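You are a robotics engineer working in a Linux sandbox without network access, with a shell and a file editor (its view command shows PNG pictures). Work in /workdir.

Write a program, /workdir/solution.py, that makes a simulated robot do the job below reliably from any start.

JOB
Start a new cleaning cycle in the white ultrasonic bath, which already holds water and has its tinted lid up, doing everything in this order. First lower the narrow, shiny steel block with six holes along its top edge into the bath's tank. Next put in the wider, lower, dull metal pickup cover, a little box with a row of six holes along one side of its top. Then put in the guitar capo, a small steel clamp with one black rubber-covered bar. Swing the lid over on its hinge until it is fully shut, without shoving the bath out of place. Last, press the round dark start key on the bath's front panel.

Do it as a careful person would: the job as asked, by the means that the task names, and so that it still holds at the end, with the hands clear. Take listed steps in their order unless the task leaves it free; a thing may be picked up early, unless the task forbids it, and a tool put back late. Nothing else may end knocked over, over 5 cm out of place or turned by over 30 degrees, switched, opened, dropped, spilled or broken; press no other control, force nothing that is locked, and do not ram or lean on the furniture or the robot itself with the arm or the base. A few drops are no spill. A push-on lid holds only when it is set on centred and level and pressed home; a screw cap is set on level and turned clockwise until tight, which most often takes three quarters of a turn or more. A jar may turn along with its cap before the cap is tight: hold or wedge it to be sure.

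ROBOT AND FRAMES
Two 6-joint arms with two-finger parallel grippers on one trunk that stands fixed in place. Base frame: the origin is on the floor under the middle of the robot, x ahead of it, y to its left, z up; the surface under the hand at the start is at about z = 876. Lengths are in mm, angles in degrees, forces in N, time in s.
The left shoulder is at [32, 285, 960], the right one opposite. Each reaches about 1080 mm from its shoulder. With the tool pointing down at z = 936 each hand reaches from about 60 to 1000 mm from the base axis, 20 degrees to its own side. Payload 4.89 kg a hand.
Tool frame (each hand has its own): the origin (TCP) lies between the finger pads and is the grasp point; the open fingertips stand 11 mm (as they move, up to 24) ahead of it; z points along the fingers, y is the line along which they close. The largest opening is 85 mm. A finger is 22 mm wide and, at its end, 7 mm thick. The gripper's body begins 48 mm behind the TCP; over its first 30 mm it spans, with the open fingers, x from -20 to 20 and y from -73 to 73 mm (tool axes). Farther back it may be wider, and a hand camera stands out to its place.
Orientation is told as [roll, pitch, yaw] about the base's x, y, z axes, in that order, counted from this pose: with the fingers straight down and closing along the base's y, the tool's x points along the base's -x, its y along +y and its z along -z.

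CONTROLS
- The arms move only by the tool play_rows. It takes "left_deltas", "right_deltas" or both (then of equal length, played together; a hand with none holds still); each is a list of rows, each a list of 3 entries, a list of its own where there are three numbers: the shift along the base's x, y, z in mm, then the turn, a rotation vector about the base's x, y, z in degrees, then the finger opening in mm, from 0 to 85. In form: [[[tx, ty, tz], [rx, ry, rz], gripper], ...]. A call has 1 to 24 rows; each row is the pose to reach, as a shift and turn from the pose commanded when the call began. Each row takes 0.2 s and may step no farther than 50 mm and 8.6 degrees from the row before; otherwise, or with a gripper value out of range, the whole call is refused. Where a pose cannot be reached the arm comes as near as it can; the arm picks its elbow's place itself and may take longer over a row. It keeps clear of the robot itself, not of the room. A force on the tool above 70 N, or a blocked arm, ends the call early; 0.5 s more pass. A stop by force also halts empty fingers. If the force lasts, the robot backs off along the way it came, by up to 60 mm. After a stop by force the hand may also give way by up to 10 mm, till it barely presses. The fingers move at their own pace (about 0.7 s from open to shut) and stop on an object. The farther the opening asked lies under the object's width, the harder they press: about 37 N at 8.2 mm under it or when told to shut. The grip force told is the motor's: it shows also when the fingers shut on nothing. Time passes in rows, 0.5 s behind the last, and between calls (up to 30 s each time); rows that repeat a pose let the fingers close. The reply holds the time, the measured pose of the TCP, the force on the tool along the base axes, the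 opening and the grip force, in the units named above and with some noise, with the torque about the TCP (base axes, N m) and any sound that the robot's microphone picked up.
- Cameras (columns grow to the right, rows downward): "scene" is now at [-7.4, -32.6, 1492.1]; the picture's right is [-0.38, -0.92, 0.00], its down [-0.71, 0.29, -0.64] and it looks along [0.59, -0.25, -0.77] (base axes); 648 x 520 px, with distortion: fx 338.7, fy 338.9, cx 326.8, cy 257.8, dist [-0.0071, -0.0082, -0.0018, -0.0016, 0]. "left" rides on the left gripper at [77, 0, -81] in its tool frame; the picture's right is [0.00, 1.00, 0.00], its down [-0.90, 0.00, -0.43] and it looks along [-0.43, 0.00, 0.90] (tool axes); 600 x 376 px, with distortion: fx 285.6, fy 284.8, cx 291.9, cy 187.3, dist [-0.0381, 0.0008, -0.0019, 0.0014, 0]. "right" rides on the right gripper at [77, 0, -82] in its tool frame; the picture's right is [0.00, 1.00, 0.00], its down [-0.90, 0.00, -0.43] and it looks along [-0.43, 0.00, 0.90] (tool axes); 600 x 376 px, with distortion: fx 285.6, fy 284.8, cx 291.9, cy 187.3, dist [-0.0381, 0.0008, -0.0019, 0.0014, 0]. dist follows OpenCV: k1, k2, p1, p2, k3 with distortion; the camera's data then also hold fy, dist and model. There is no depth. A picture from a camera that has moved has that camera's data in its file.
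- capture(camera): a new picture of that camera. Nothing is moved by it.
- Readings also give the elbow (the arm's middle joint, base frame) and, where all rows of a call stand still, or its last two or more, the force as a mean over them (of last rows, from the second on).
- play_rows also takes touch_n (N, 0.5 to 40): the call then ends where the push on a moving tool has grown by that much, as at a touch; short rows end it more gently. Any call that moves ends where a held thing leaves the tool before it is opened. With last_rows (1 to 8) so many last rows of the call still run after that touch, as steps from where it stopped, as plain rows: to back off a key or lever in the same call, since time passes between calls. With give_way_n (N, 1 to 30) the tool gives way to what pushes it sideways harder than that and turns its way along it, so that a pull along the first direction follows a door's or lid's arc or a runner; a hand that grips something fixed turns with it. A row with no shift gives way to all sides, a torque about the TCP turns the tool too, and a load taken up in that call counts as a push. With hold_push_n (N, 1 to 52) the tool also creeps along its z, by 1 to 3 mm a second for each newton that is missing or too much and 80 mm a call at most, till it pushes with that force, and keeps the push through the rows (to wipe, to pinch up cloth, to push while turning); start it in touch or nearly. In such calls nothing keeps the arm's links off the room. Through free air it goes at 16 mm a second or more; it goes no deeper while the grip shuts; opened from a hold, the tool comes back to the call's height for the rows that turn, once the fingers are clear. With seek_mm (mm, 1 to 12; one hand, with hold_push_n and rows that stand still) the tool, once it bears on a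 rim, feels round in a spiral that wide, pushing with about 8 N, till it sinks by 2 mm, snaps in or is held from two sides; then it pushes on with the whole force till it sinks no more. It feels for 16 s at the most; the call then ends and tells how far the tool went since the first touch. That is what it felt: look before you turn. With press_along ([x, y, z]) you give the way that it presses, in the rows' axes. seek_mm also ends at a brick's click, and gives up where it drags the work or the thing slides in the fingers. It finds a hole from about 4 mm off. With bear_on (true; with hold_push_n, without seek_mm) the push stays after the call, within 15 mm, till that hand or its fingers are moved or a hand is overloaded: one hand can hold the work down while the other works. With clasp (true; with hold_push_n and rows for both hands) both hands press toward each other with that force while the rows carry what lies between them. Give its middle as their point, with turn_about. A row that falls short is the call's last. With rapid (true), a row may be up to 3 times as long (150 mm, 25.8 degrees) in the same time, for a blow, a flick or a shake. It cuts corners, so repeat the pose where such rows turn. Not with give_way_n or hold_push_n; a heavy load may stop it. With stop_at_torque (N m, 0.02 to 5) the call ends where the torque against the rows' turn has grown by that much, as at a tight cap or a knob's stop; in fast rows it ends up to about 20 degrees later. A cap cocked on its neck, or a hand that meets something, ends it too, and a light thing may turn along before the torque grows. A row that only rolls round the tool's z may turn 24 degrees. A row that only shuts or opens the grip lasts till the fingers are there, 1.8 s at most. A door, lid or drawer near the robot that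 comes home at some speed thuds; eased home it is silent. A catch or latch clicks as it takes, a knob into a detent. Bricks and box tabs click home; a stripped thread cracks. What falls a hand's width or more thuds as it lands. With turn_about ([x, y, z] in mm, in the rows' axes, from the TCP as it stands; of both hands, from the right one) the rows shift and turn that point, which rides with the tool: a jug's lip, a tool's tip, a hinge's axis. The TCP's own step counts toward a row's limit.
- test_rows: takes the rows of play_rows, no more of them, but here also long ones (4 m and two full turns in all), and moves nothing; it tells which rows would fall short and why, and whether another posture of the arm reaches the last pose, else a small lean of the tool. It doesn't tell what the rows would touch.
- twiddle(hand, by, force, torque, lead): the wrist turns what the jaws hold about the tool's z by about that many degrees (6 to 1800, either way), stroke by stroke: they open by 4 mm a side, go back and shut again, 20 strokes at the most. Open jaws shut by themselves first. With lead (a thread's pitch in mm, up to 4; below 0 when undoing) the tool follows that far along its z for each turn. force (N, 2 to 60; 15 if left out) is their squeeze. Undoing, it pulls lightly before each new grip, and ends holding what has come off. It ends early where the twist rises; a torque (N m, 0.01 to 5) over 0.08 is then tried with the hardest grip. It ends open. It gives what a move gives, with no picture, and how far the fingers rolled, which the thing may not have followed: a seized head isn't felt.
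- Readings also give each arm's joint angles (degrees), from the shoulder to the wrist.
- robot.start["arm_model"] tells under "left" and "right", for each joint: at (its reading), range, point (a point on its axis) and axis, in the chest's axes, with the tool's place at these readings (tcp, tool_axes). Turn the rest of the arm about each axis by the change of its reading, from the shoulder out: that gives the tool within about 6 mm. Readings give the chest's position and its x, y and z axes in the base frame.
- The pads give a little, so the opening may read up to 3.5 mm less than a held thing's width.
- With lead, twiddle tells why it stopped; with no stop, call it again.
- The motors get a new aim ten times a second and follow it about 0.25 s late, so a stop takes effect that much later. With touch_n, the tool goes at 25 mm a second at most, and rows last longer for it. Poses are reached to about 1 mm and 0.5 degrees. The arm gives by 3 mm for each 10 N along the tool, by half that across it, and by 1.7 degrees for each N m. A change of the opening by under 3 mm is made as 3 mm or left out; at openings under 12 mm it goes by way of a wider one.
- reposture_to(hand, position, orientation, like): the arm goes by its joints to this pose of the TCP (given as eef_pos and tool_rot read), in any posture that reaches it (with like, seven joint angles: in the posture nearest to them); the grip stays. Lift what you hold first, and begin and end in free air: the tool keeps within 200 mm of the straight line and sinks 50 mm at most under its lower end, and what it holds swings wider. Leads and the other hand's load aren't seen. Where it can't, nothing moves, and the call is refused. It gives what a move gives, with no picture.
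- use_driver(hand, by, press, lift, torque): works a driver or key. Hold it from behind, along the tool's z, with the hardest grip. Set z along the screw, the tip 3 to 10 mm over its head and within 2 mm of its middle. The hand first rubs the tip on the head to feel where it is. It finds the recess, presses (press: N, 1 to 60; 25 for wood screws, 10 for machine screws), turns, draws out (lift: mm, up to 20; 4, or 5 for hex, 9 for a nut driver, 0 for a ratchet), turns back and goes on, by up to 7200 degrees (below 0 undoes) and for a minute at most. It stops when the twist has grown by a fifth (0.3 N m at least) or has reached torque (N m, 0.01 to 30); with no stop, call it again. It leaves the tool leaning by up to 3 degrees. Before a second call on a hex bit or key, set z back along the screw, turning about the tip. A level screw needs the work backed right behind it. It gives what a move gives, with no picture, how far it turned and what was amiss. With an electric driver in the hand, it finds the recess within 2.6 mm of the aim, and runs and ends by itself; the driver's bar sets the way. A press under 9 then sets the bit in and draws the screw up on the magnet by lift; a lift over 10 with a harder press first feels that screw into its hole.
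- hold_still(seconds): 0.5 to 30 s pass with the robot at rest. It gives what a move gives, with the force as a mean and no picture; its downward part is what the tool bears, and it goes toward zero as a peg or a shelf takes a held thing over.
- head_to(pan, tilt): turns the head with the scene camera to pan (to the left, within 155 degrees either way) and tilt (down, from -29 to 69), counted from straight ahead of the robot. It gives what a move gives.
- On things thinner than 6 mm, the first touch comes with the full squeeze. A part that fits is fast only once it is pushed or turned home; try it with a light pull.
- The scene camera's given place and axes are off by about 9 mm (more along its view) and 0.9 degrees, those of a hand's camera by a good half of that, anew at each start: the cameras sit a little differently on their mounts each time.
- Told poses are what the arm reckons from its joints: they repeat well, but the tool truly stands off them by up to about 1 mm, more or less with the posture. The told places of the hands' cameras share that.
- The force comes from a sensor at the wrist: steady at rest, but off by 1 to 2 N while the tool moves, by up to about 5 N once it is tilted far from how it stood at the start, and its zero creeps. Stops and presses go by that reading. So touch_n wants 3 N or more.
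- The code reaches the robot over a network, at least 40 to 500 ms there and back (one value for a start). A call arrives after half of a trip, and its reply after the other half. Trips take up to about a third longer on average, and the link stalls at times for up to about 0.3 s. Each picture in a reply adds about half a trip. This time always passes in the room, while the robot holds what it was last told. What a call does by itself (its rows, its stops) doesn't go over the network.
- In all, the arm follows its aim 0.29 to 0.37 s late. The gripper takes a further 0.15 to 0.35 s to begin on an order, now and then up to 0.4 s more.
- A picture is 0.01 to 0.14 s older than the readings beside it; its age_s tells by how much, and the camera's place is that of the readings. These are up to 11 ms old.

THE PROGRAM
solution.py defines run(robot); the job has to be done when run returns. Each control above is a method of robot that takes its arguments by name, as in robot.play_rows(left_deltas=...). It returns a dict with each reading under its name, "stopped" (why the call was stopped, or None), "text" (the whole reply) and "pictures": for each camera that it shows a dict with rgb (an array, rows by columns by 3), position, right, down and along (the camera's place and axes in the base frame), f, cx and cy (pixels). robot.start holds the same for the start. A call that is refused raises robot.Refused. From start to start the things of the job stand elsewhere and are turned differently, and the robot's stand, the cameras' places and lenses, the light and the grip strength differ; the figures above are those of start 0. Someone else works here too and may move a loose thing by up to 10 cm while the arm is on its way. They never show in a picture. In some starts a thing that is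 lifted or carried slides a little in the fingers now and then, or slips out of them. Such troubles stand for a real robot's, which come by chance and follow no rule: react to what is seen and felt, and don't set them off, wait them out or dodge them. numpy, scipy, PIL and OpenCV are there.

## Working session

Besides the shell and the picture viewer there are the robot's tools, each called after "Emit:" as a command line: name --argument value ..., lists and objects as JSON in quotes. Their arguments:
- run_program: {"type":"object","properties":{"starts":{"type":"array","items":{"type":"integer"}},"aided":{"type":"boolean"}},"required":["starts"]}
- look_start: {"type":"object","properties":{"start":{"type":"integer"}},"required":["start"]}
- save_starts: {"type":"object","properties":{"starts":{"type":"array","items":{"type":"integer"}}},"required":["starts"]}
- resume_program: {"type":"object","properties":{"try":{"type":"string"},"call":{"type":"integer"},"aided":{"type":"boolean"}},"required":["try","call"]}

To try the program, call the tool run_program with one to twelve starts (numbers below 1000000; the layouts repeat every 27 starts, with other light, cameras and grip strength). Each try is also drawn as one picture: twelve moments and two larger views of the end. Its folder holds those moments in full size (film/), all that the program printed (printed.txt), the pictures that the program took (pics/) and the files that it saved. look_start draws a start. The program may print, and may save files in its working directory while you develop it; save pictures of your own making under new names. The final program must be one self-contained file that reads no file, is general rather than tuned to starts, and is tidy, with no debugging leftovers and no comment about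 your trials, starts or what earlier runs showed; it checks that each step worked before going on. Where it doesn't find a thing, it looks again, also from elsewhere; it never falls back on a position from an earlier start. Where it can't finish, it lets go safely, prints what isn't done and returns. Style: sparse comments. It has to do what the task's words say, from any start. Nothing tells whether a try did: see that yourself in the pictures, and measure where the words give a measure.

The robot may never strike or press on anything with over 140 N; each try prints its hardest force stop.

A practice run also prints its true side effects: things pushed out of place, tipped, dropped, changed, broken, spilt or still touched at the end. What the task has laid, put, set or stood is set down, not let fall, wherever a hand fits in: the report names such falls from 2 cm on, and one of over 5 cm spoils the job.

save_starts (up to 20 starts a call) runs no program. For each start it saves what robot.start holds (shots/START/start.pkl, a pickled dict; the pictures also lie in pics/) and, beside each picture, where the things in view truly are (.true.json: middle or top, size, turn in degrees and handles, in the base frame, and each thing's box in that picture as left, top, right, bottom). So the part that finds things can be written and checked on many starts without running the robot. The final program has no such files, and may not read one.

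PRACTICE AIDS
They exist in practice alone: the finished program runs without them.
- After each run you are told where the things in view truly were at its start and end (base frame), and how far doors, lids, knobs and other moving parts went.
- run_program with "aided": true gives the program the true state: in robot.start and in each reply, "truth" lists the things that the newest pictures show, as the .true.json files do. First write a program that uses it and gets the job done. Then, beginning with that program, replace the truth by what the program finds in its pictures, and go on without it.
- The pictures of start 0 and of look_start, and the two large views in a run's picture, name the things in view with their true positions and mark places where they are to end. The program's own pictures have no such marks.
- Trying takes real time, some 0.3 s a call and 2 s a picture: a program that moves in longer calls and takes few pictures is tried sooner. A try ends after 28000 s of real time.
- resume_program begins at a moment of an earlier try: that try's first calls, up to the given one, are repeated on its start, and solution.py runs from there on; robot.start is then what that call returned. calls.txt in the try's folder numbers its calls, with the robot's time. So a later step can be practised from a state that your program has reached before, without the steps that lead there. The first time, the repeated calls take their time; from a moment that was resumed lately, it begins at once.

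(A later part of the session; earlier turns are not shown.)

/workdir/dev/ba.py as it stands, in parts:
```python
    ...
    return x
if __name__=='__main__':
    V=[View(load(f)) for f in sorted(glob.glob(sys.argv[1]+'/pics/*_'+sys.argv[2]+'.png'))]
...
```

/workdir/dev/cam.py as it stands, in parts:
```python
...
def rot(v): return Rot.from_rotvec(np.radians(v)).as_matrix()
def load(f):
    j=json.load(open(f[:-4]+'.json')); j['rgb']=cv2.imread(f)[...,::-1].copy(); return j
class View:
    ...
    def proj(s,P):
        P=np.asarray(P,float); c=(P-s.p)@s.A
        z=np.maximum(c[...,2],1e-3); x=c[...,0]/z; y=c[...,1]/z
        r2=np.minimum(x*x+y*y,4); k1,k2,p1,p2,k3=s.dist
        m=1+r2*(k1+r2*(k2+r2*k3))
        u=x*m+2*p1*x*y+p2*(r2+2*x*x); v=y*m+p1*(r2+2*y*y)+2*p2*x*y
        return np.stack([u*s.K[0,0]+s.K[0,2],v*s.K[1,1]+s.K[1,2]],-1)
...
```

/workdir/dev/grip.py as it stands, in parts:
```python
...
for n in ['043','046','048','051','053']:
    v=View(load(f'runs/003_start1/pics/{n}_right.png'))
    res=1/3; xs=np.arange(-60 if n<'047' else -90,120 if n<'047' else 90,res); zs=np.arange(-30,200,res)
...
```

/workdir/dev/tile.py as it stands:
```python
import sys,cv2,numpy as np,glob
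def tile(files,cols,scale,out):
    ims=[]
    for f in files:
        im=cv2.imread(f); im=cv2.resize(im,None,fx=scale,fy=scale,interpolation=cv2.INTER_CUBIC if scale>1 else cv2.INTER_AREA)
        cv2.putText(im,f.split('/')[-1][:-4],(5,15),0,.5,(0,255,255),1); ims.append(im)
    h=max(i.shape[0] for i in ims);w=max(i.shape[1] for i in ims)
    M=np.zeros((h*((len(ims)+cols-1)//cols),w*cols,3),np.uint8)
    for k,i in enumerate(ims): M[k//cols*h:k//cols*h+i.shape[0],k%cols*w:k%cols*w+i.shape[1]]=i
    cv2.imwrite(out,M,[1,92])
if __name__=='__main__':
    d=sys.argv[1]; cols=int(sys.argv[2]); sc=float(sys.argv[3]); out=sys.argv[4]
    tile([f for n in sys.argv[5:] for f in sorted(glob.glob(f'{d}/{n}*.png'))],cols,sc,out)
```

Emit:
run_program --starts '[1]' --aided true

```text
start 1: the program ran to its end; ended at 99 s after 61 calls; force stops 0; side effects: none; picture: runs/004_start1/film.png
truly, at the start (base frame, mm): tremolo block middle [451.0, 295.0, 894.0], turned 23.0 degrees; ultrasonic bath middle [910.0, 190.0, 929.0], turned -90.0 degrees; pickup cover middle [417.0, 80.0, 885.0], turned 39.0 degrees; capo middle [596.0, -909.0, 885.0], turned -77.0 degrees; bath lid middle [962.0, 190.0, 1052.0], turned to 75.0 degrees (shut 0.0, open 100.0); start key middle [842.0, 140.0, 902.0], slid to -0.0 (shut 0.0, open 2.0); press lever middle [734.0, 468.0, 1142.0], turned to -0.0 degrees (shut 0.0, open 110.0); oiling tin middle [540.0, 300.0, 882.0], turned -90.0 degrees; fourth tuning key middle [527.0, 170.0, 886.0], turned to -0.0 degrees (shut 0.0, open 360.0); press ram middle [670.0, 500.0, 1012.0], slid to 0.0 (shut 0.0, open 24.0); fifth tuning key middle [527.0, 134.0, 886.0], turned to -0.0 degrees (shut 0.0, open 360.0);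 third tuning key middle [633.0, 170.0, 886.0], turned to 0.0 degrees (shut 0.0, open 360.0); sixth tuning key middle [527.0, 98.0, 886.0], turned to -0.0 degrees (shut 0.0, open 360.0); fret middle [680.0, 350.0, 900.0], slid to 0.0 (shut 0.0, open 2.0); second tuning key middle [633.0, 134.0, 886.0], turned to 0.0 degrees (shut 0.0, open 360.0); fretting test block middle [680.0, 350.0, 888.0], turned -90.0 degrees
truly, at the end (base frame, mm): tremolo block middle [451.0, 295.0, 894.0], turned 23.0 degrees; ultrasonic bath middle [913.0, 190.0, 929.0], turned -89.0 degrees; pickup cover middle [417.0, 80.0, 885.0], turned 39.0 degrees; capo middle [596.0, -909.0, 885.0], turned -77.0 degrees; bath lid middle [983.0, 191.0, 1054.0], turned to 89.7 degrees (shut 0.0, open 100.0); start key middle [845.0, 139.0, 902.0], slid to -0.0 (shut 0.0, open 2.0); second tuning key middle [633.0, 134.0, 886.0], turned to 0.0 degrees (shut 0.0, open 360.0); third tuning key middle [633.0, 170.0, 886.0], turned to 0.0 degrees (shut 0.0, open 360.0); hide glue cup middle [830.0, 20.0, 913.0], turned -90.0 degrees; first tuning key middle [633.0, 98.0, 886.0], turned to 0.0 degrees (shut 0.0, open 360.0); control plate middle [660.0, 50.0, 877.0], turned -86.0 degrees; fret middle [680.0, 350.0, 900.0], slid to 0.0 (shut 0.0, open 2.0); jack soldering jig middle [700.0, -70.0, 891.0], turned -80.0 degrees; fretting test block middle [680.0, 350.0, 888.0], turned -90.0 degrees; fifth tuning key middle [527.0, 134.0, 886.0], turned to -0.0 degrees (shut 0.0, open 360.0); fourth tuning key middle [527.0, 170.0, 886.0], turned to -0.0 degrees (shut 0.0, open 360.0)
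truly, parts that move: bath lid turns from 0 (shut) to 100 (open) degrees: 75 at the start, 75 to 89.8 on the way, 89.7 at the end; start key slides from 0 (shut) to 2 (open) mm: -0 at the start, -0 to 0.6 on the way, -0 at the end; press lever turns from 0 (shut) to 110 (open) degrees: -0 at the start, -0 to -0 on the way, -0 at the end; fourth tuning key turns from 0 (shut) to 360 (open) degrees: -0 at the start, -0 to -0 on the way, -0 at the end; press ram slides from 0 (shut) to 24 (open) mm: 0 at the start, 0 to 0 on the way, 0 at the end; fifth tuning key turns from 0 (shut) to 360 (open) degrees: -0 at the start, -0 to -0 on the way, -0 at the end; third tuning key turns from 0 (shut) to 360 (open) degrees: 0 at the start, 0 to 0 on the way, 0 at the end; sixth tuning key turns from 0 (shut) to 360 (open) degrees: -0 at the start, -0 to -0 on the way, -0 at the end
0.0] [-1.1, -0.7, -0.3] 0.0 stopped in row 19 (left hand): the force on the tool changed by as much as was asked; the commanded pose now lies on the row's line, as far along as the tool got []
t: 91.8
left_eef_pos: [820.0, 139.2, 911.6]
left_tool_rot: [-0.1, -45.1, 0.0]
left_wrist_force: [-1.1, -0.7, -0.3]
left_ft_torque: [0.01, -0.04, -0.05]
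left_grip_width: 0.0
left_grasp_force: 16.6
left_joint angles: [13.6, 41.1, 0.0, 91.9, 177.3, 99.5, 9.7]
left_elbow: [330.1, 346.9, 1279.9]
right_eef_pos: [379.3, -449.7, 1249.8]
right_tool_rot: [0.0, 0.0, -0.1]
right_wrist_force: [0.7, 0.1, 0.5]
right_ft_torque: [-0.01, 0.11, 0.01]
right_grip_width: 85.3
right_grasp_force: 0.1
right_joint angles: [-30.0, -24.1, 0.0, 92.5, 68.5, 90.0, -29.9]
right_elbow: [-87.1, -327.1, 1347.9]
left joints allow a turn about the tool's z of: [180.0, -160.0]
chest position: [0.0, -0.1, 960.0]
chest axes: [[1.0, 0.0, 0.0], [0.0, 1.0, 0.0], [0.0, 0.0, 1.0]]
head pan, tilt: [-17.0, 43.9]
heard: click
stopped in row 19 (left hand): the force on the tool changed by as much as was asked; the commanded pose now lies on the row's line, as far along as the tool got [-64.89770927 -50.8         26.05405845]
[{'name': 'start key', 'centre': [846.0, 139.0, 902.0], 'handles': [[844.0, 139.0, 902.0]], 'moves': 'slides', 'axis': [1.0, 0.01, 0.0], 'now': 0.5, 'shut_open': [0.0, 2.0]}] [{'name': 'ultrasonic bath', 'centre': [913.0, 190.0, 929.0], 'size': [190.0, 135.0, 105.0], 'yaw': -89.0, 'tilt': 0, 'foot_top_z': [876.0, 981.0]}]
left -> [785. 140. 912.] [784.4, 140.3, 911.3] [0.1, -44.6, -0.1] [0.4, -0.2, -0.1] 0.0 None []
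left -> [ 750.  140. 1026.] [750.3, 140.0, 1025.7] [0.2, -44.9, -0.2] [-0.2, -0.1, -0.5] 0.0 None []
t: 98.8
left_eef_pos: [750.2, 140.2, 1025.8]
left_tool_rot: [0.2, -45.0, -0.3]
left_wrist_force: [-0.2, -0.4, -0.8]
left_mean force: [-0.19, -0.25, -0.75]
left_ft_torque: [0.01, -0.12, -0.05]
left_grip_width: 0.0
left_grasp_force: 20.8
left_joint angles: [15.2, 24.6, 0.0, 99.3, 167.9, 100.7, 10.7]
left_elbow: [229.1, 366.9, 1346.0]
right_eef_pos: [379.3, -449.6, 1249.8]
right_tool_rot: [0.0, 0.0, -0.1]
right_wrist_force: [0.6, 0.2, 0.8]
right_mean force: [0.51, -0.03, 0.46]
right_ft_torque: [-0.03, 0.09, 0.01]
right_grip_width: 85.3
right_grasp_force: 0.1
right_joint angles: [-30.0, -24.1, 0.0, 92.5, 68.5, 90.0, -29.9]
right_elbow: [-87.1, -327.1, 1347.9]
chest position: [0.0, -0.1, 960.0]
chest axes: [[1.0, 0.0, 0.0], [0.0, 1.0, 0.0], [0.0, 0.0, 1.0]]
head pan, tilt: [-17.0, 43.9]
```

```bash
cd /workdir; grep -E '^(left ->|  rel|[0-9]+ \[|heard|\[[0-9])' runs/004_start1/printed.txt | sed 's/the force on the tool changed.*//' | cut -c1-170
```

```text
left -> [ 810.  190. 1076.] [809.5, 190.0, 1076.2] [0.1, -14.7, 0.2] [0.2, -0.3, 0.3] 0.0 None []
left -> [ 910.  190. 1046.] [909.8, 189.9, 1046.4] [0.0, -14.8, 0.2] [0.0, -0.9, 0.3] 0.0 None []
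left -> [910. 190. 976.] [910.0, 190.2, 976.3] [0.0, -14.9, 0.2] [-0.2, -0.2, 0.5] 0.0 None []
left -> [910. 190. 926.] [910.3, 190.2, 951.3] [0.0, -14.8, 0.2] [-0.3, -0.3, 1.6] 0.0 stopped in row 8 (left hand): 
left -> [910. 190. 954.] [910.6, 190.0, 954.7] [0.0, -14.9, 0.2] [0.4, 0.1, 0.2] 0.0 None []
left -> [970. 190. 954.] [940.8, 190.3, 953.4] [0.0, -14.8, 0.2] [0.0, -0.4, 0.4] 0.0 stopped in row 15 (left hand): 
  rel [30.8  0.3 77.4]
left -> [910. 190. 954.] [911.1, 189.7, 954.5] [-0.2, -15.3, -0.3] [-0.5, 0.1, 0.4] 0.0 None []
left -> [860. 190. 954.] [885.0, 190.1, 955.1] [-0.2, -15.3, -0.3] [0.2, 0.1, 0.4] 0.0 stopped in row 13 (left hand): 
  rel [-25.    0.1  79.1]
left -> [910. 190. 954.] [910.2, 190.9, 954.4] [0.5, -14.8, 0.1] [-0.2, -0.2, 0.2] 0.0 None []
left -> [910. 240. 954.] [910.0, 229.4, 954.4] [0.0, -14.7, 0.3] [-0.3, -0.3, -0.1] 0.0 stopped in row 18 (left hand): 
  rel [ 0.  39.4 78.4]
left -> [910. 190. 954.] [910.5, 190.0, 953.9] [-0.1, -15.1, -0.2] [0.0, 0.3, 0.0] 0.0 None []
left -> [910. 140. 954.] [910.2, 151.5, 954.2] [-0.2, -15.1, -0.2] [-0.1, -0.2, 0.5] 0.0 stopped in row 18 (left hand): 
  rel [  0.2 -38.5  78.2]
left -> [910. 190. 954.] [910.5, 191.8, 954.6] [0.0, -15.2, 0.2] [0.5, -0.4, 0.6] 0.0 None []
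left -> [910. 190. 982.] [909.9, 188.9, 982.3] [0.4, -14.8, 0.1] [-0.5, 0.1, 0.4] 0.0 None []
left -> [910. 260. 982.] [910.2, 252.7, 982.3] [-0.1, -15.1, -0.2] [0.0, -0.2, 0.1] 0.0 stopped in row 24 (left hand): 
  rel [  0.2  62.7 106.3]
left -> [910. 190. 982.] [910.8, 191.0, 981.7] [-0.1, -15.0, 0.3] [0.1, 0.1, 0.8] 0.0 None []
left -> [910. 120. 982.] [910.4, 128.4, 982.5] [-0.1, -15.0, -0.2] [-0.2, -0.3, 0.2] 0.0 stopped in row 23 (left hand): 
  rel [  0.4 -61.6 106.5]
left -> [910. 190. 982.] [910.1, 189.1, 982.1] [-0.1, -15.0, -0.2] [-0.5, -0.1, 0.0] 0.0 None []
left -> [860. 190. 982.] [873.9, 190.4, 982.7] [-0.1, -15.0, 0.3] [0.0, -0.3, 0.7] 0.0 stopped in row 14 (left hand): 
  rel [-36.1   0.4 106.7]
left -> [910. 190. 982.] [910.1, 191.0, 982.5] [0.4, -14.8, -0.2] [-0.2, -0.2, 0.3] 0.0 None []
left -> [ 910.  190. 1046.] [910.7, 189.8, 1045.5] [0.4, -14.8, -0.2] [-0.1, -0.1, -0.2] 0.0 None []
left -> [ 850.  190. 1106.] [849.4, 189.7, 1106.5] [0.1, -40.4, -0.2] [-0.2, -0.7, 0.1] 0.0 None []
left -> [ 889.  250. 1159.] [889.6, 250.2, 1159.2] [-0.3, -39.6, 0.0] [-0.3, -0.4, 0.0] 0.0 None []
left -> [ 942.  250. 1173.] [941.6, 250.1, 1173.6] [0.2, -40.0, 0.2] [-1.0, -0.6, 0.4] 0.0 None []
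left -> [ 952.  250. 1126.] [952.4, 249.4, 1125.9] [0.2, -40.1, -0.3] [-0.4, -0.2, 0.5] 0.0 None []
left -> [ 935.  250. 1118.] [935.6, 250.7, 1118.4] [-0.5, -40.1, 0.6] [0.0, -0.1, -0.1] 0.0 None []
70 [89.8]
left -> [ 915.  250. 1112.] [914.6, 249.5, 1112.4] [0.4, -39.9, -0.4] [0.2, -0.4, -0.4] 0.0 None []
60 [89.8]
left -> [ 897.  250. 1102.] [897.7, 249.9, 1102.3] [-0.3, -39.8, 0.0] [0.5, -0.4, 0.5] 0.0 None []
50 [89.8]
left -> [ 881.  250. 1089.] [881.0, 250.8, 1088.7] [0.2, -40.4, 0.1] [0.5, -0.2, 0.7] 0.0 None []
40 [89.8]
left -> [ 867.  250. 1074.] [866.7, 249.5, 1074.0] [-0.3, -39.8, 0.4] [0.2, -0.1, 0.6] 0.0 None []
30 [89.8]
left -> [ 856.  250. 1056.] [856.8, 250.3, 1056.6] [0.3, -40.0, -0.4] [-0.2, -0.5, 0.5] 0.0 None []
20 [89.8]
left -> [ 848.  250. 1037.] [848.3, 250.0, 1036.7] [-0.3, -39.9, 0.0] [0.5, -0.7, 0.1] 0.0 None []
10 [89.8]
left -> [ 846.  250. 1027.] [846.0, 249.3, 1026.9] [0.4, -40.1, 0.1] [-0.4, -0.6, 0.9] 0.0 None []
5 [89.8]
left -> [ 844.  250. 1017.] [843.6, 250.4, 1016.5] [-0.3, -39.9, 0.0] [0.1, 0.1, 0.8] 0.0 None []
0 [89.8]
left -> [844. 250. 998.] [844.3, 250.3, 1005.7] [-0.3, -39.9, 0.0] [0.1, -0.5, 0.9] 0.0 stopped in row 9 (left hand): 
left -> [ 810.  190. 1096.] [810.2, 190.3, 1096.1] [0.2, -40.1, 0.1] [0.0, -0.4, -0.5] 0.0 None []
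[89.8]
left -> [ 750.  140. 1026.] [749.6, 140.2, 1026.4] [-0.1, -45.2, 0.0] [0.2, 0.0, 0.2] 0.0 None []
left -> [795. 140. 912.] [795.0, 139.8, 911.1] [-0.1, -45.1, 0.1] [-0.2, -0.5, 0.7] 0.0 None []
left -> [823. 140. 912.] [820.0, 139.2, 911.6] [-0.1, -45.1, 0.0] [-1.1, -0.7, -0.3] 0.0 stopped in row 19 (left hand): 
heard: click
left -> [785. 140. 912.] [784.4, 140.3, 911.3] [0.1, -44.6, -0.1] [0.4, -0.2, -0.1] 0.0 None []
left -> [ 750.  140. 1026.] [750.3, 140.0, 1025.7] [0.2, -44.9, -0.2] [-0.2, -0.1, -0.5] 0.0 None []
```

View /workdir/runs/004_start1/film.png

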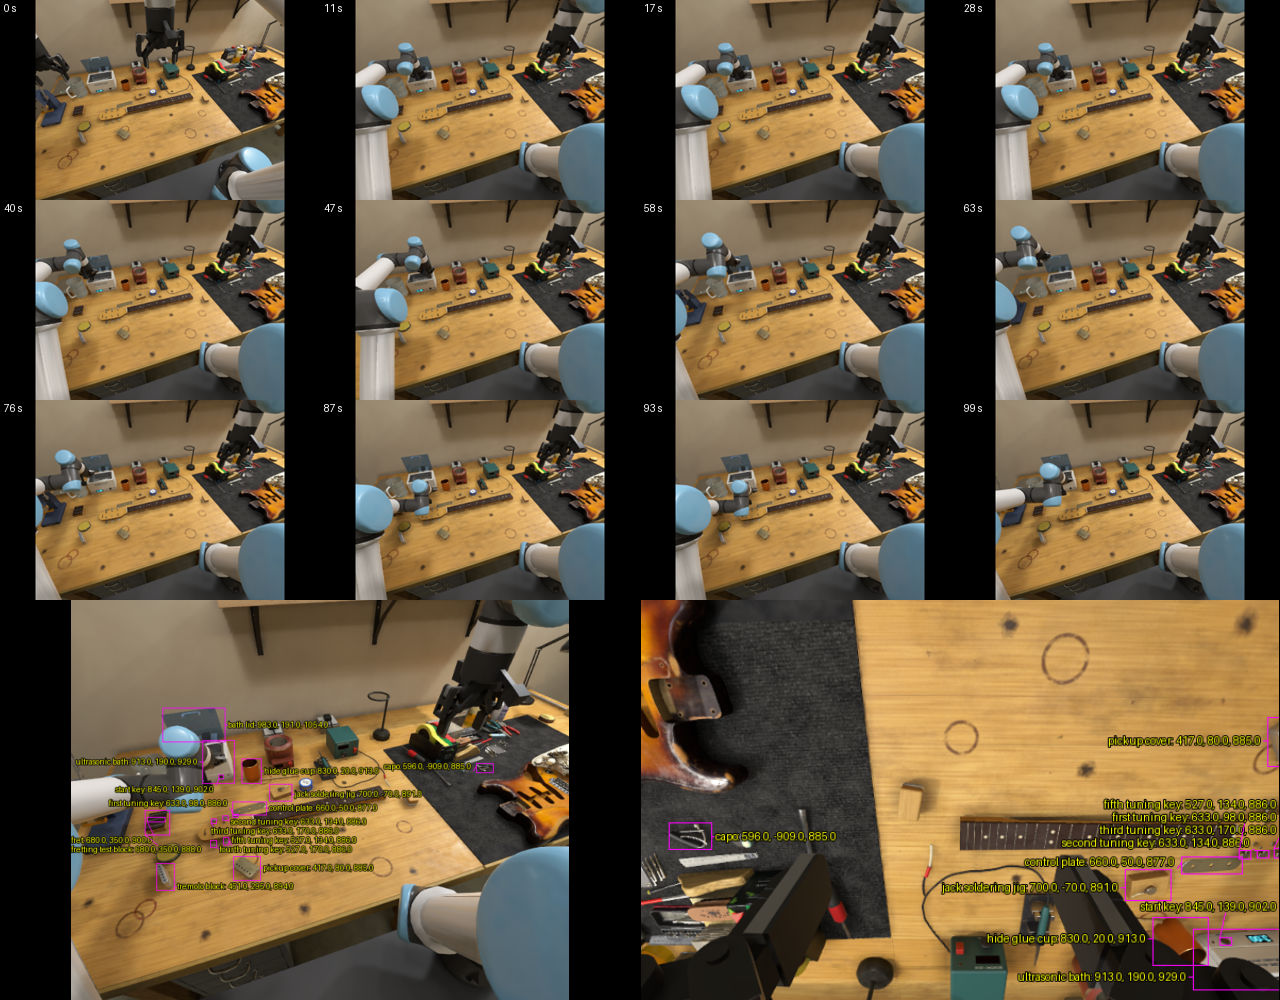

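```bash
cd /workdir; ls runs/004_start1/pics/*.png | xargs -n1 basename | tr '\n' ' '; f=$(ls runs/004_start1/pics/*left.png | xargs -n1 basename | cut -c1-3); set -- $f; python3 dev/tile.py runs/004_start1/pics 3 1 v/a.jpg $2 $3 ${@: -7}; python3 - <<'E'
import pickle
L=pickle.load(open('/workdir/runs/004_start1/log.pkl','rb'))
for tag,cam,r,_ in L:
    print(tag,[(t['centre'],t.get('yaw'),t.get('now')) for t in r['truth'] if t['name'] in('ultrasonic bath','start key','bath lid')])
E
```

```text
000_left.png 000_right.png 000_scene.png 009_left.png 034_left.png 041_left.png 043_left.png 045_left.png 048_left.png 050_left.png 052_left.png 055_left.png 057_left.png 059_left.png 063_left.png 065_left.png 067_left.png 070_left.png 073_left.png 075_left.png 078_left.png in [([910.0, 190.0, 929.0], -90.0, None), ([962.0, 190.0, 1052.0], None, 75.0), ([842.0, 140.0, 902.0], None, -0.0)]
lid [([910.0, 190.0, 929.0], -90.0, None), ([974.0, 190.0, 1054.0], None, 84.5), ([842.0, 140.0, 902.0], None, -0.0)]
lid [([910.0, 190.0, 929.0], -90.0, None), ([980.0, 190.0, 1054.0], None, 89.8), ([842.0, 140.0, 902.0], None, -0.0)]
lid [([910.0, 190.0, 929.0], -90.0, None), ([980.0, 190.0, 1054.0], None, 89.8), ([842.0, 140.0, 902.0], None, -0.0)]
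lid [([910.0, 190.0, 929.0], -90.0, None), ([980.0, 190.0, 1054.0], None, 89.8), ([842.0, 140.0, 902.0], None, -0.0)]
lid [([910.0, 190.0, 929.0], -90.0, None), ([980.0, 190.0, 1054.0], None, 89.8), ([842.0, 140.0, 902.0], None, -0.0)]
lid [([910.0, 190.0, 929.0], -90.0, None), ([980.0, 190.0, 1054.0], None, 89.8), ([842.0, 140.0, 902.0], None, -0.0)]
lid [([910.0, 190.0, 929.0], -90.0, None), ([980.0, 190.0, 1054.0], None, 89.8), ([842.0, 140.0, 902.0], None, -0.0)]
lid [([910.0, 190.0, 929.0], -90.0, None), ([980.0, 190.0, 1054.0], None, 89.8), ([842.0, 140.0, 902.0], None, -0.0)]
lid [([910.0, 190.0, 929.0], -90.0, None), ([980.0, 190.0, 1054.0], None, 89.8), ([842.0, 140.0, 902.0], None, -0.0)]
lid [([910.0, 190.0, 929.0], -90.0, None), ([980.0, 190.0, 1054.0], None, 89.8), ([842.0, 140.0, 902.0], None, -0.0)]
lid [([910.0, 190.0, 929.0], -90.0, None), ([980.0, 190.0, 1054.0], None, 89.8), ([842.0, 140.0, 902.0], None, -0.0)]
key [([910.0, 190.0, 929.0], -90.0, None), ([980.0, 190.0, 1054.0], None, 89.8), ([842.0, 140.0, 902.0], None, -0.0)]
key [([910.0, 190.0, 929.0], -90.0, None), ([980.0, 190.0, 1054.0], None, 89.8), ([842.0, 140.0, 902.0], None, -0.0)]
key [([913.0, 190.0, 929.0], -89.0, None), ([983.0, 191.0, 1054.0], None, 89.7), ([846.0, 139.0, 902.0], None, 0.5)]
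key [([913.0, 190.0, 929.0], -89.0, None), ([983.0, 191.0, 1054.0], None, 89.7), ([845.0, 139.0, 902.0], None, -0.0)]
key [([913.0, 190.0, 929.0], -89.0, None), ([983.0, 191.0, 1054.0], None, 89.7), ([845.0, 139.0, 902.0], None, -0.0)]
key [([913.0, 190.0, 929.0], -89.0, None), ([983.0, 191.0, 1054.0], None, 89.7), ([845.0, 139.0, 902.0], None, -0.0)]
```

View /workdir/v/a.jpg

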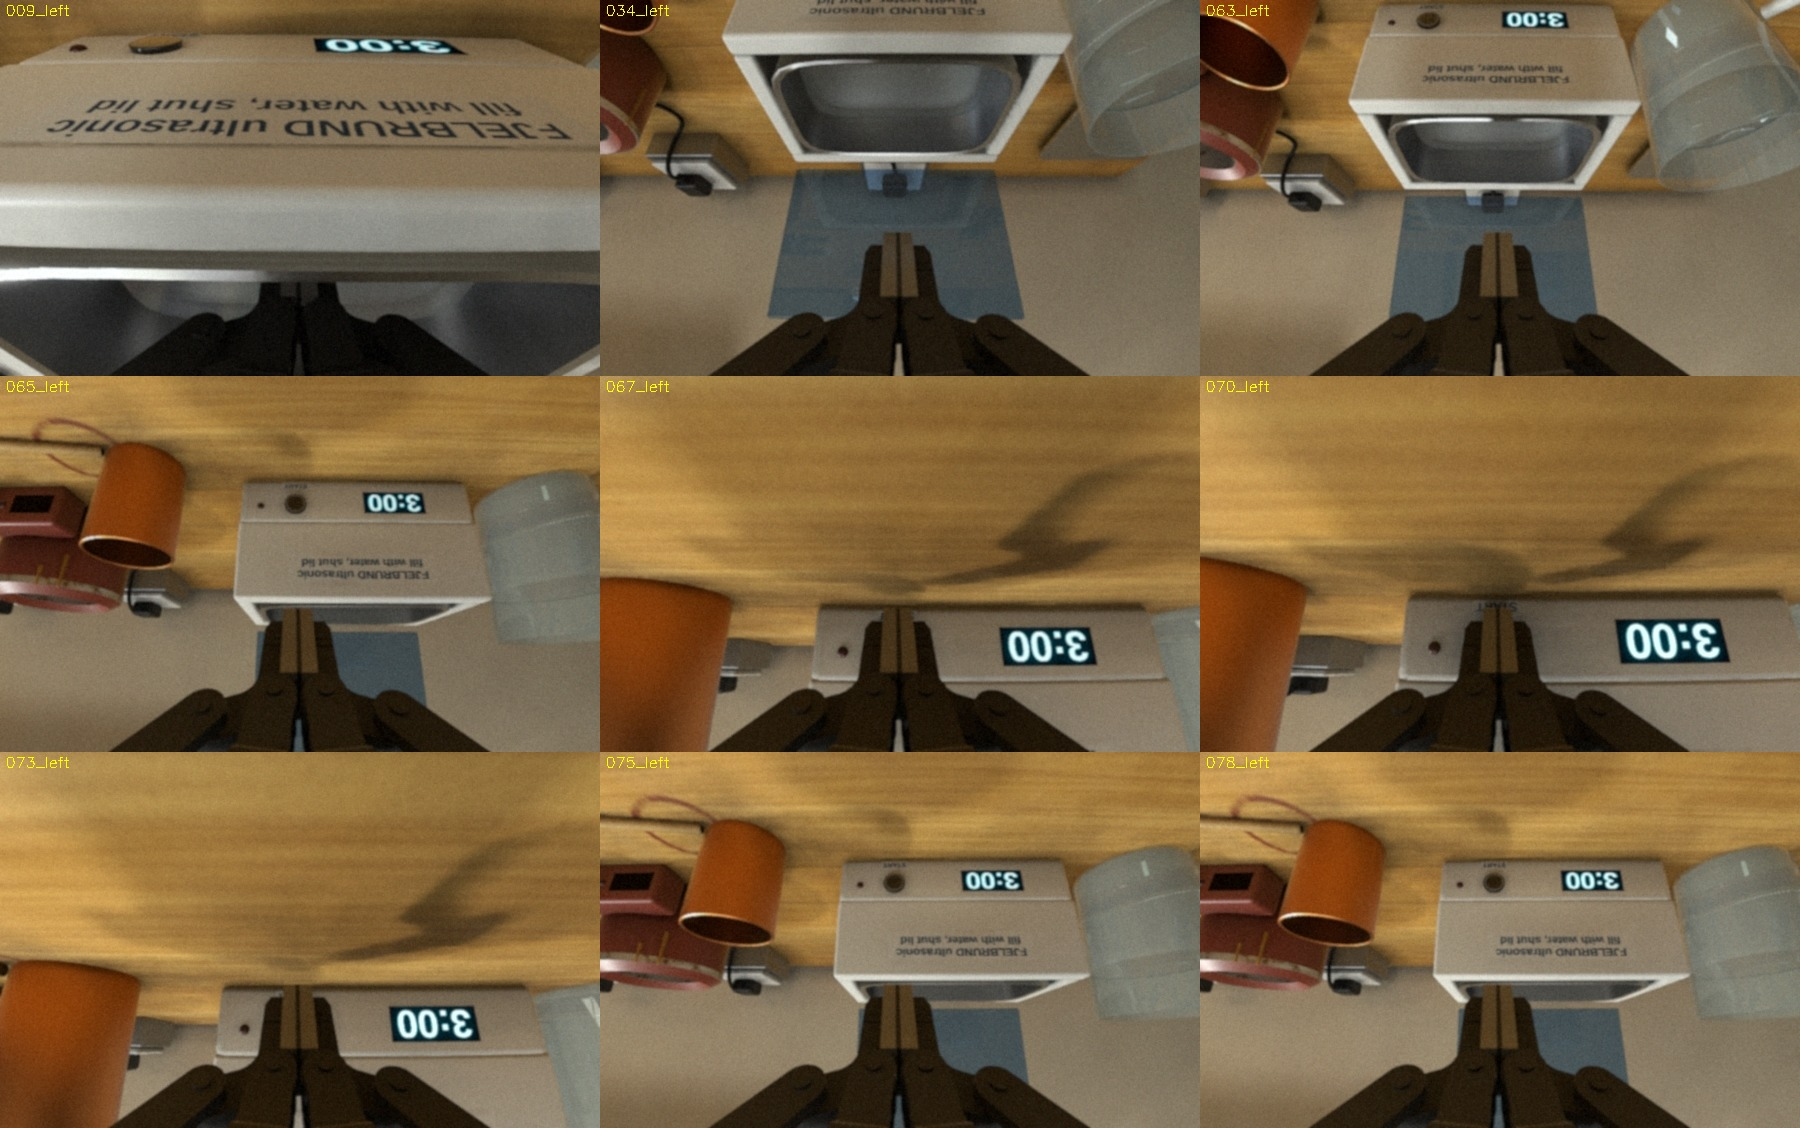

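```bash
cd /workdir; cat > dev/ov2.py <<'E'
import sys; sys.path.insert(0,'dev')
from cam import *
fix=np.array([-2.26,-0.42,5.41,0.74,-0.1,-0.24])
c=np.array([910,190,876.])
ims=[]
for f in ['003_start1/pics/013','003_start1/pics/011','004_start1/pics/065']:
    v=View(load(f'runs/{f}_left.png'),fix)
    res=.2; ys=np.arange(110,-110,-res); zs=np.arange(115,-5,-res)
    Y,Z=np.meshgrid(ys,zs)
    uv=v.proj(np.stack([np.full_like(Y,-67.5),Y,Z],-1)+c).astype(np.float32); im=cv2.remap(v.rgb,uv[...,0],uv[...,1],cv2.INTER_CUBIC)
    for g in range(-100,120,10):
        i=int((ys[0]-g)/res); j=int((zs[0]-g)/res)
        if 0<=i<len(ys): im[::6,i]=(255,0,0); cv2.putText(im,str(g),(i,12),0,.4,(0,0,255),1)
        if 0<=j<len(zs): im[j,::6]=(255,0,0); cv2.putText(im,str(g),(0,j),0,.4,(0,0,255),1)
    ims.append(im)
z=cv2.resize(load('runs/004_start1/pics/009_left.png')['rgb'][15:85,50:233],(1100,420),interpolation=cv2.INTER_CUBIC)
cv2.imwrite('v/a.jpg',np.vstack(ims[:2]+[z])[...,::-1],[1,92])
E
python3 dev/ov2.py
```

```text
(no output)
```

View /workdir/v/a.jpg

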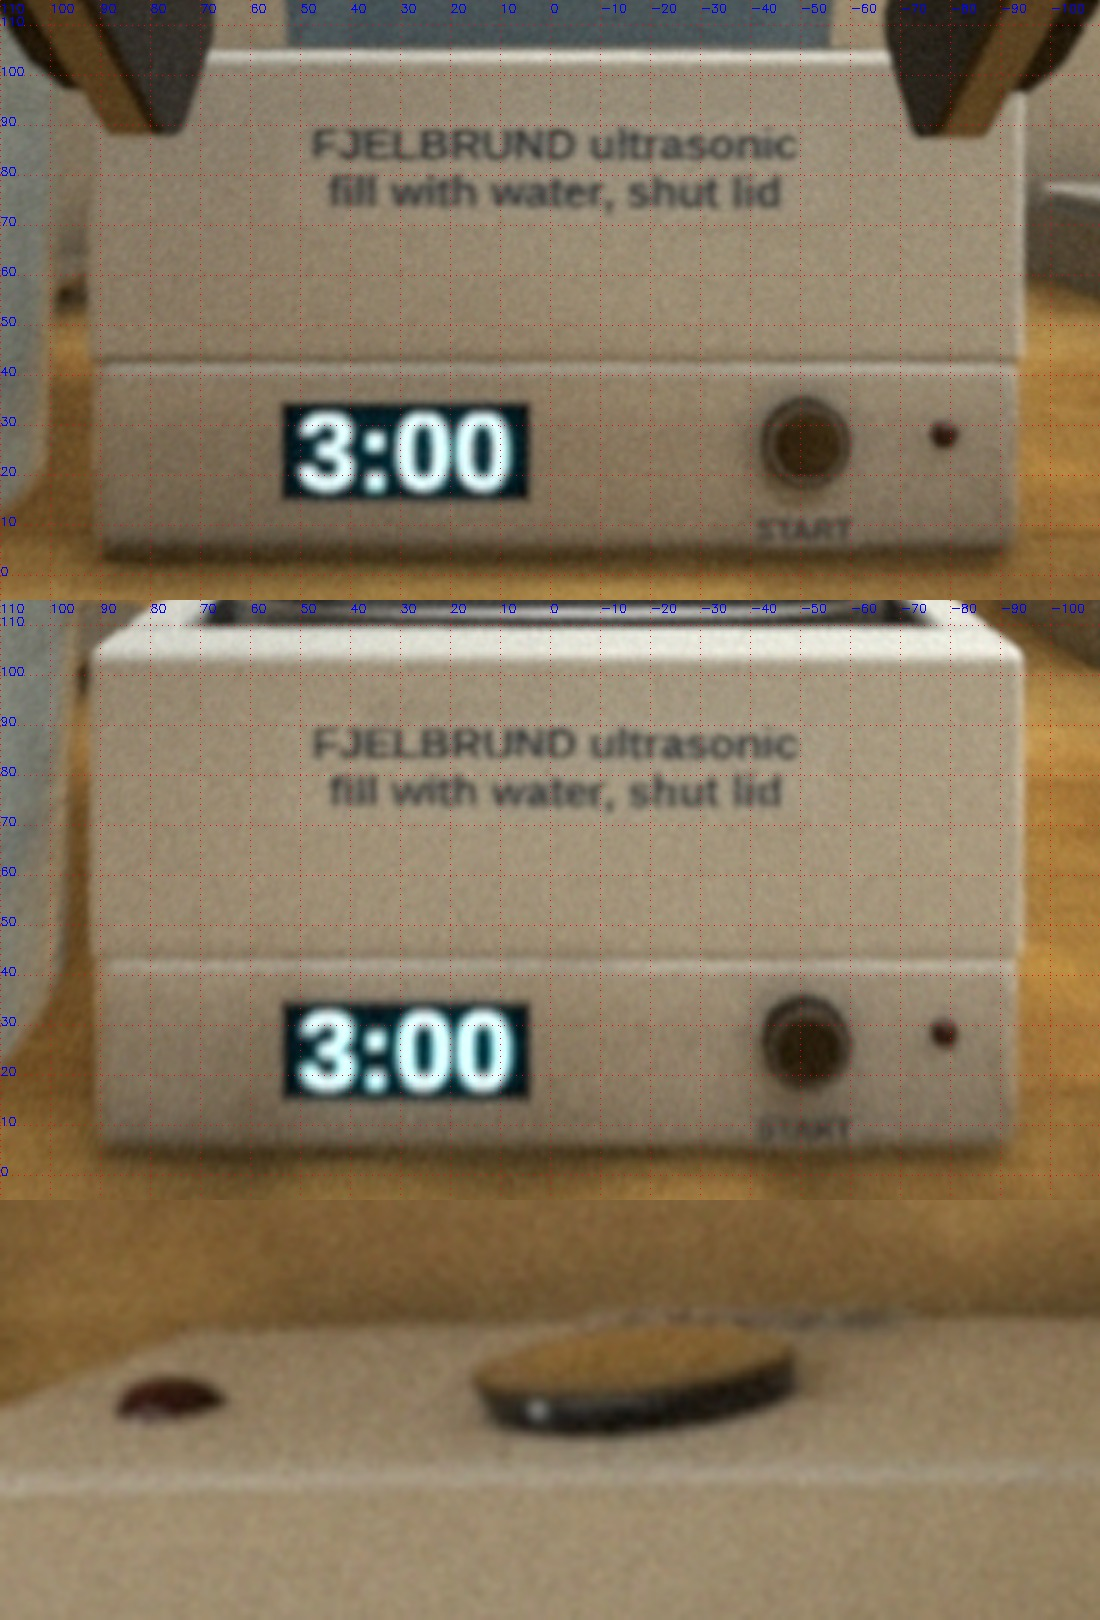

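```bash
cd /workdir; cat > dev/ov3.py <<'E'
import sys; sys.path.insert(0,'dev')
from cam import *
from ba import calib
fix=np.array([-2.26,-0.42,5.41,0.74,-0.1,-0.24])
def patch(v,c,yaw,z,hx=50,hy=35,res=.125,grid=True,gam=.8):
    xs=np.arange(-hx,hx,res); ys=np.arange(hy,-hy,-res); X,Y=np.meshgrid(xs,ys)
    P=np.stack([X,Y,0*X],-1)@rot([0,0,yaw]).T+[c[0],c[1],z]
    uv=v.proj(P).astype(np.float32); im=cv2.remap(v.rgb,uv[...,0],uv[...,1],cv2.INTER_CUBIC)
    im=(255*(im/255.)**gam).astype(np.uint8)
    if grid:
      for g in range(-100,120,10):
        i=int((g-xs[0])/res); j=int((ys[0]-g)/res)
        if 0<=i<len(xs): im[::6,i]=(255,0,0); cv2.putText(im,str(g),(i,12),0,.4,(0,255,255),1)
        if 0<=j<len(ys): im[j,::6]=(255,0,0); cv2.putText(im,str(g),(0,j),0,.4,(0,255,255),1)
    return im
if __name__=='__main__':
    d='runs/003_start1/pics/'
    L=lambda n:View(load(d+n+'_left.png'),fix); R=lambda n:View(load(d+n+'_right.png'))
    a=[patch(R('036'),(596,-909),-77,885),patch(R('034'),(596,-909),-77,885),patch(L('024'),(451,295),23,912),patch(L('029'),(417,80),39,894)]
    cv2.imwrite('v/a.jpg',np.vstack([np.hstack(a[:2]),np.hstack(a[2:])])[...,::-1],[1,92])
    # far wall of tank
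    ims=[]
    for n in ['003','006','011','016']:
        v=L(n); res=.2; ys=np.arange(80,-80,-res); zs=np.arange(110,40,-res); Y,Z=np.meshgrid(ys,zs)
        uv=v.proj(np.stack([np.full_like(Y,47.5),Y,Z],-1)+[910,190,876]).astype(np.float32); im=cv2.remap(v.rgb,uv[...,0],uv[...,1],cv2.INTER_CUBIC)
        im=np.clip(im*2.,0,255).astype(np.uint8)
        for g in range(50,110,10): j=int((110-g)/res); im[j,::8]=(255,0,0); cv2.putText(im,str(g),(0,j),0,.4,(0,255,255),1)
        ims.append(im)
    cv2.imwrite('v/b.jpg',np.vstack([np.hstack(ims[:2]),np.hstack(ims[2:])])[...,::-1],[1,92])
E
python3 dev/ov3.py
```

```text
(no output)
```

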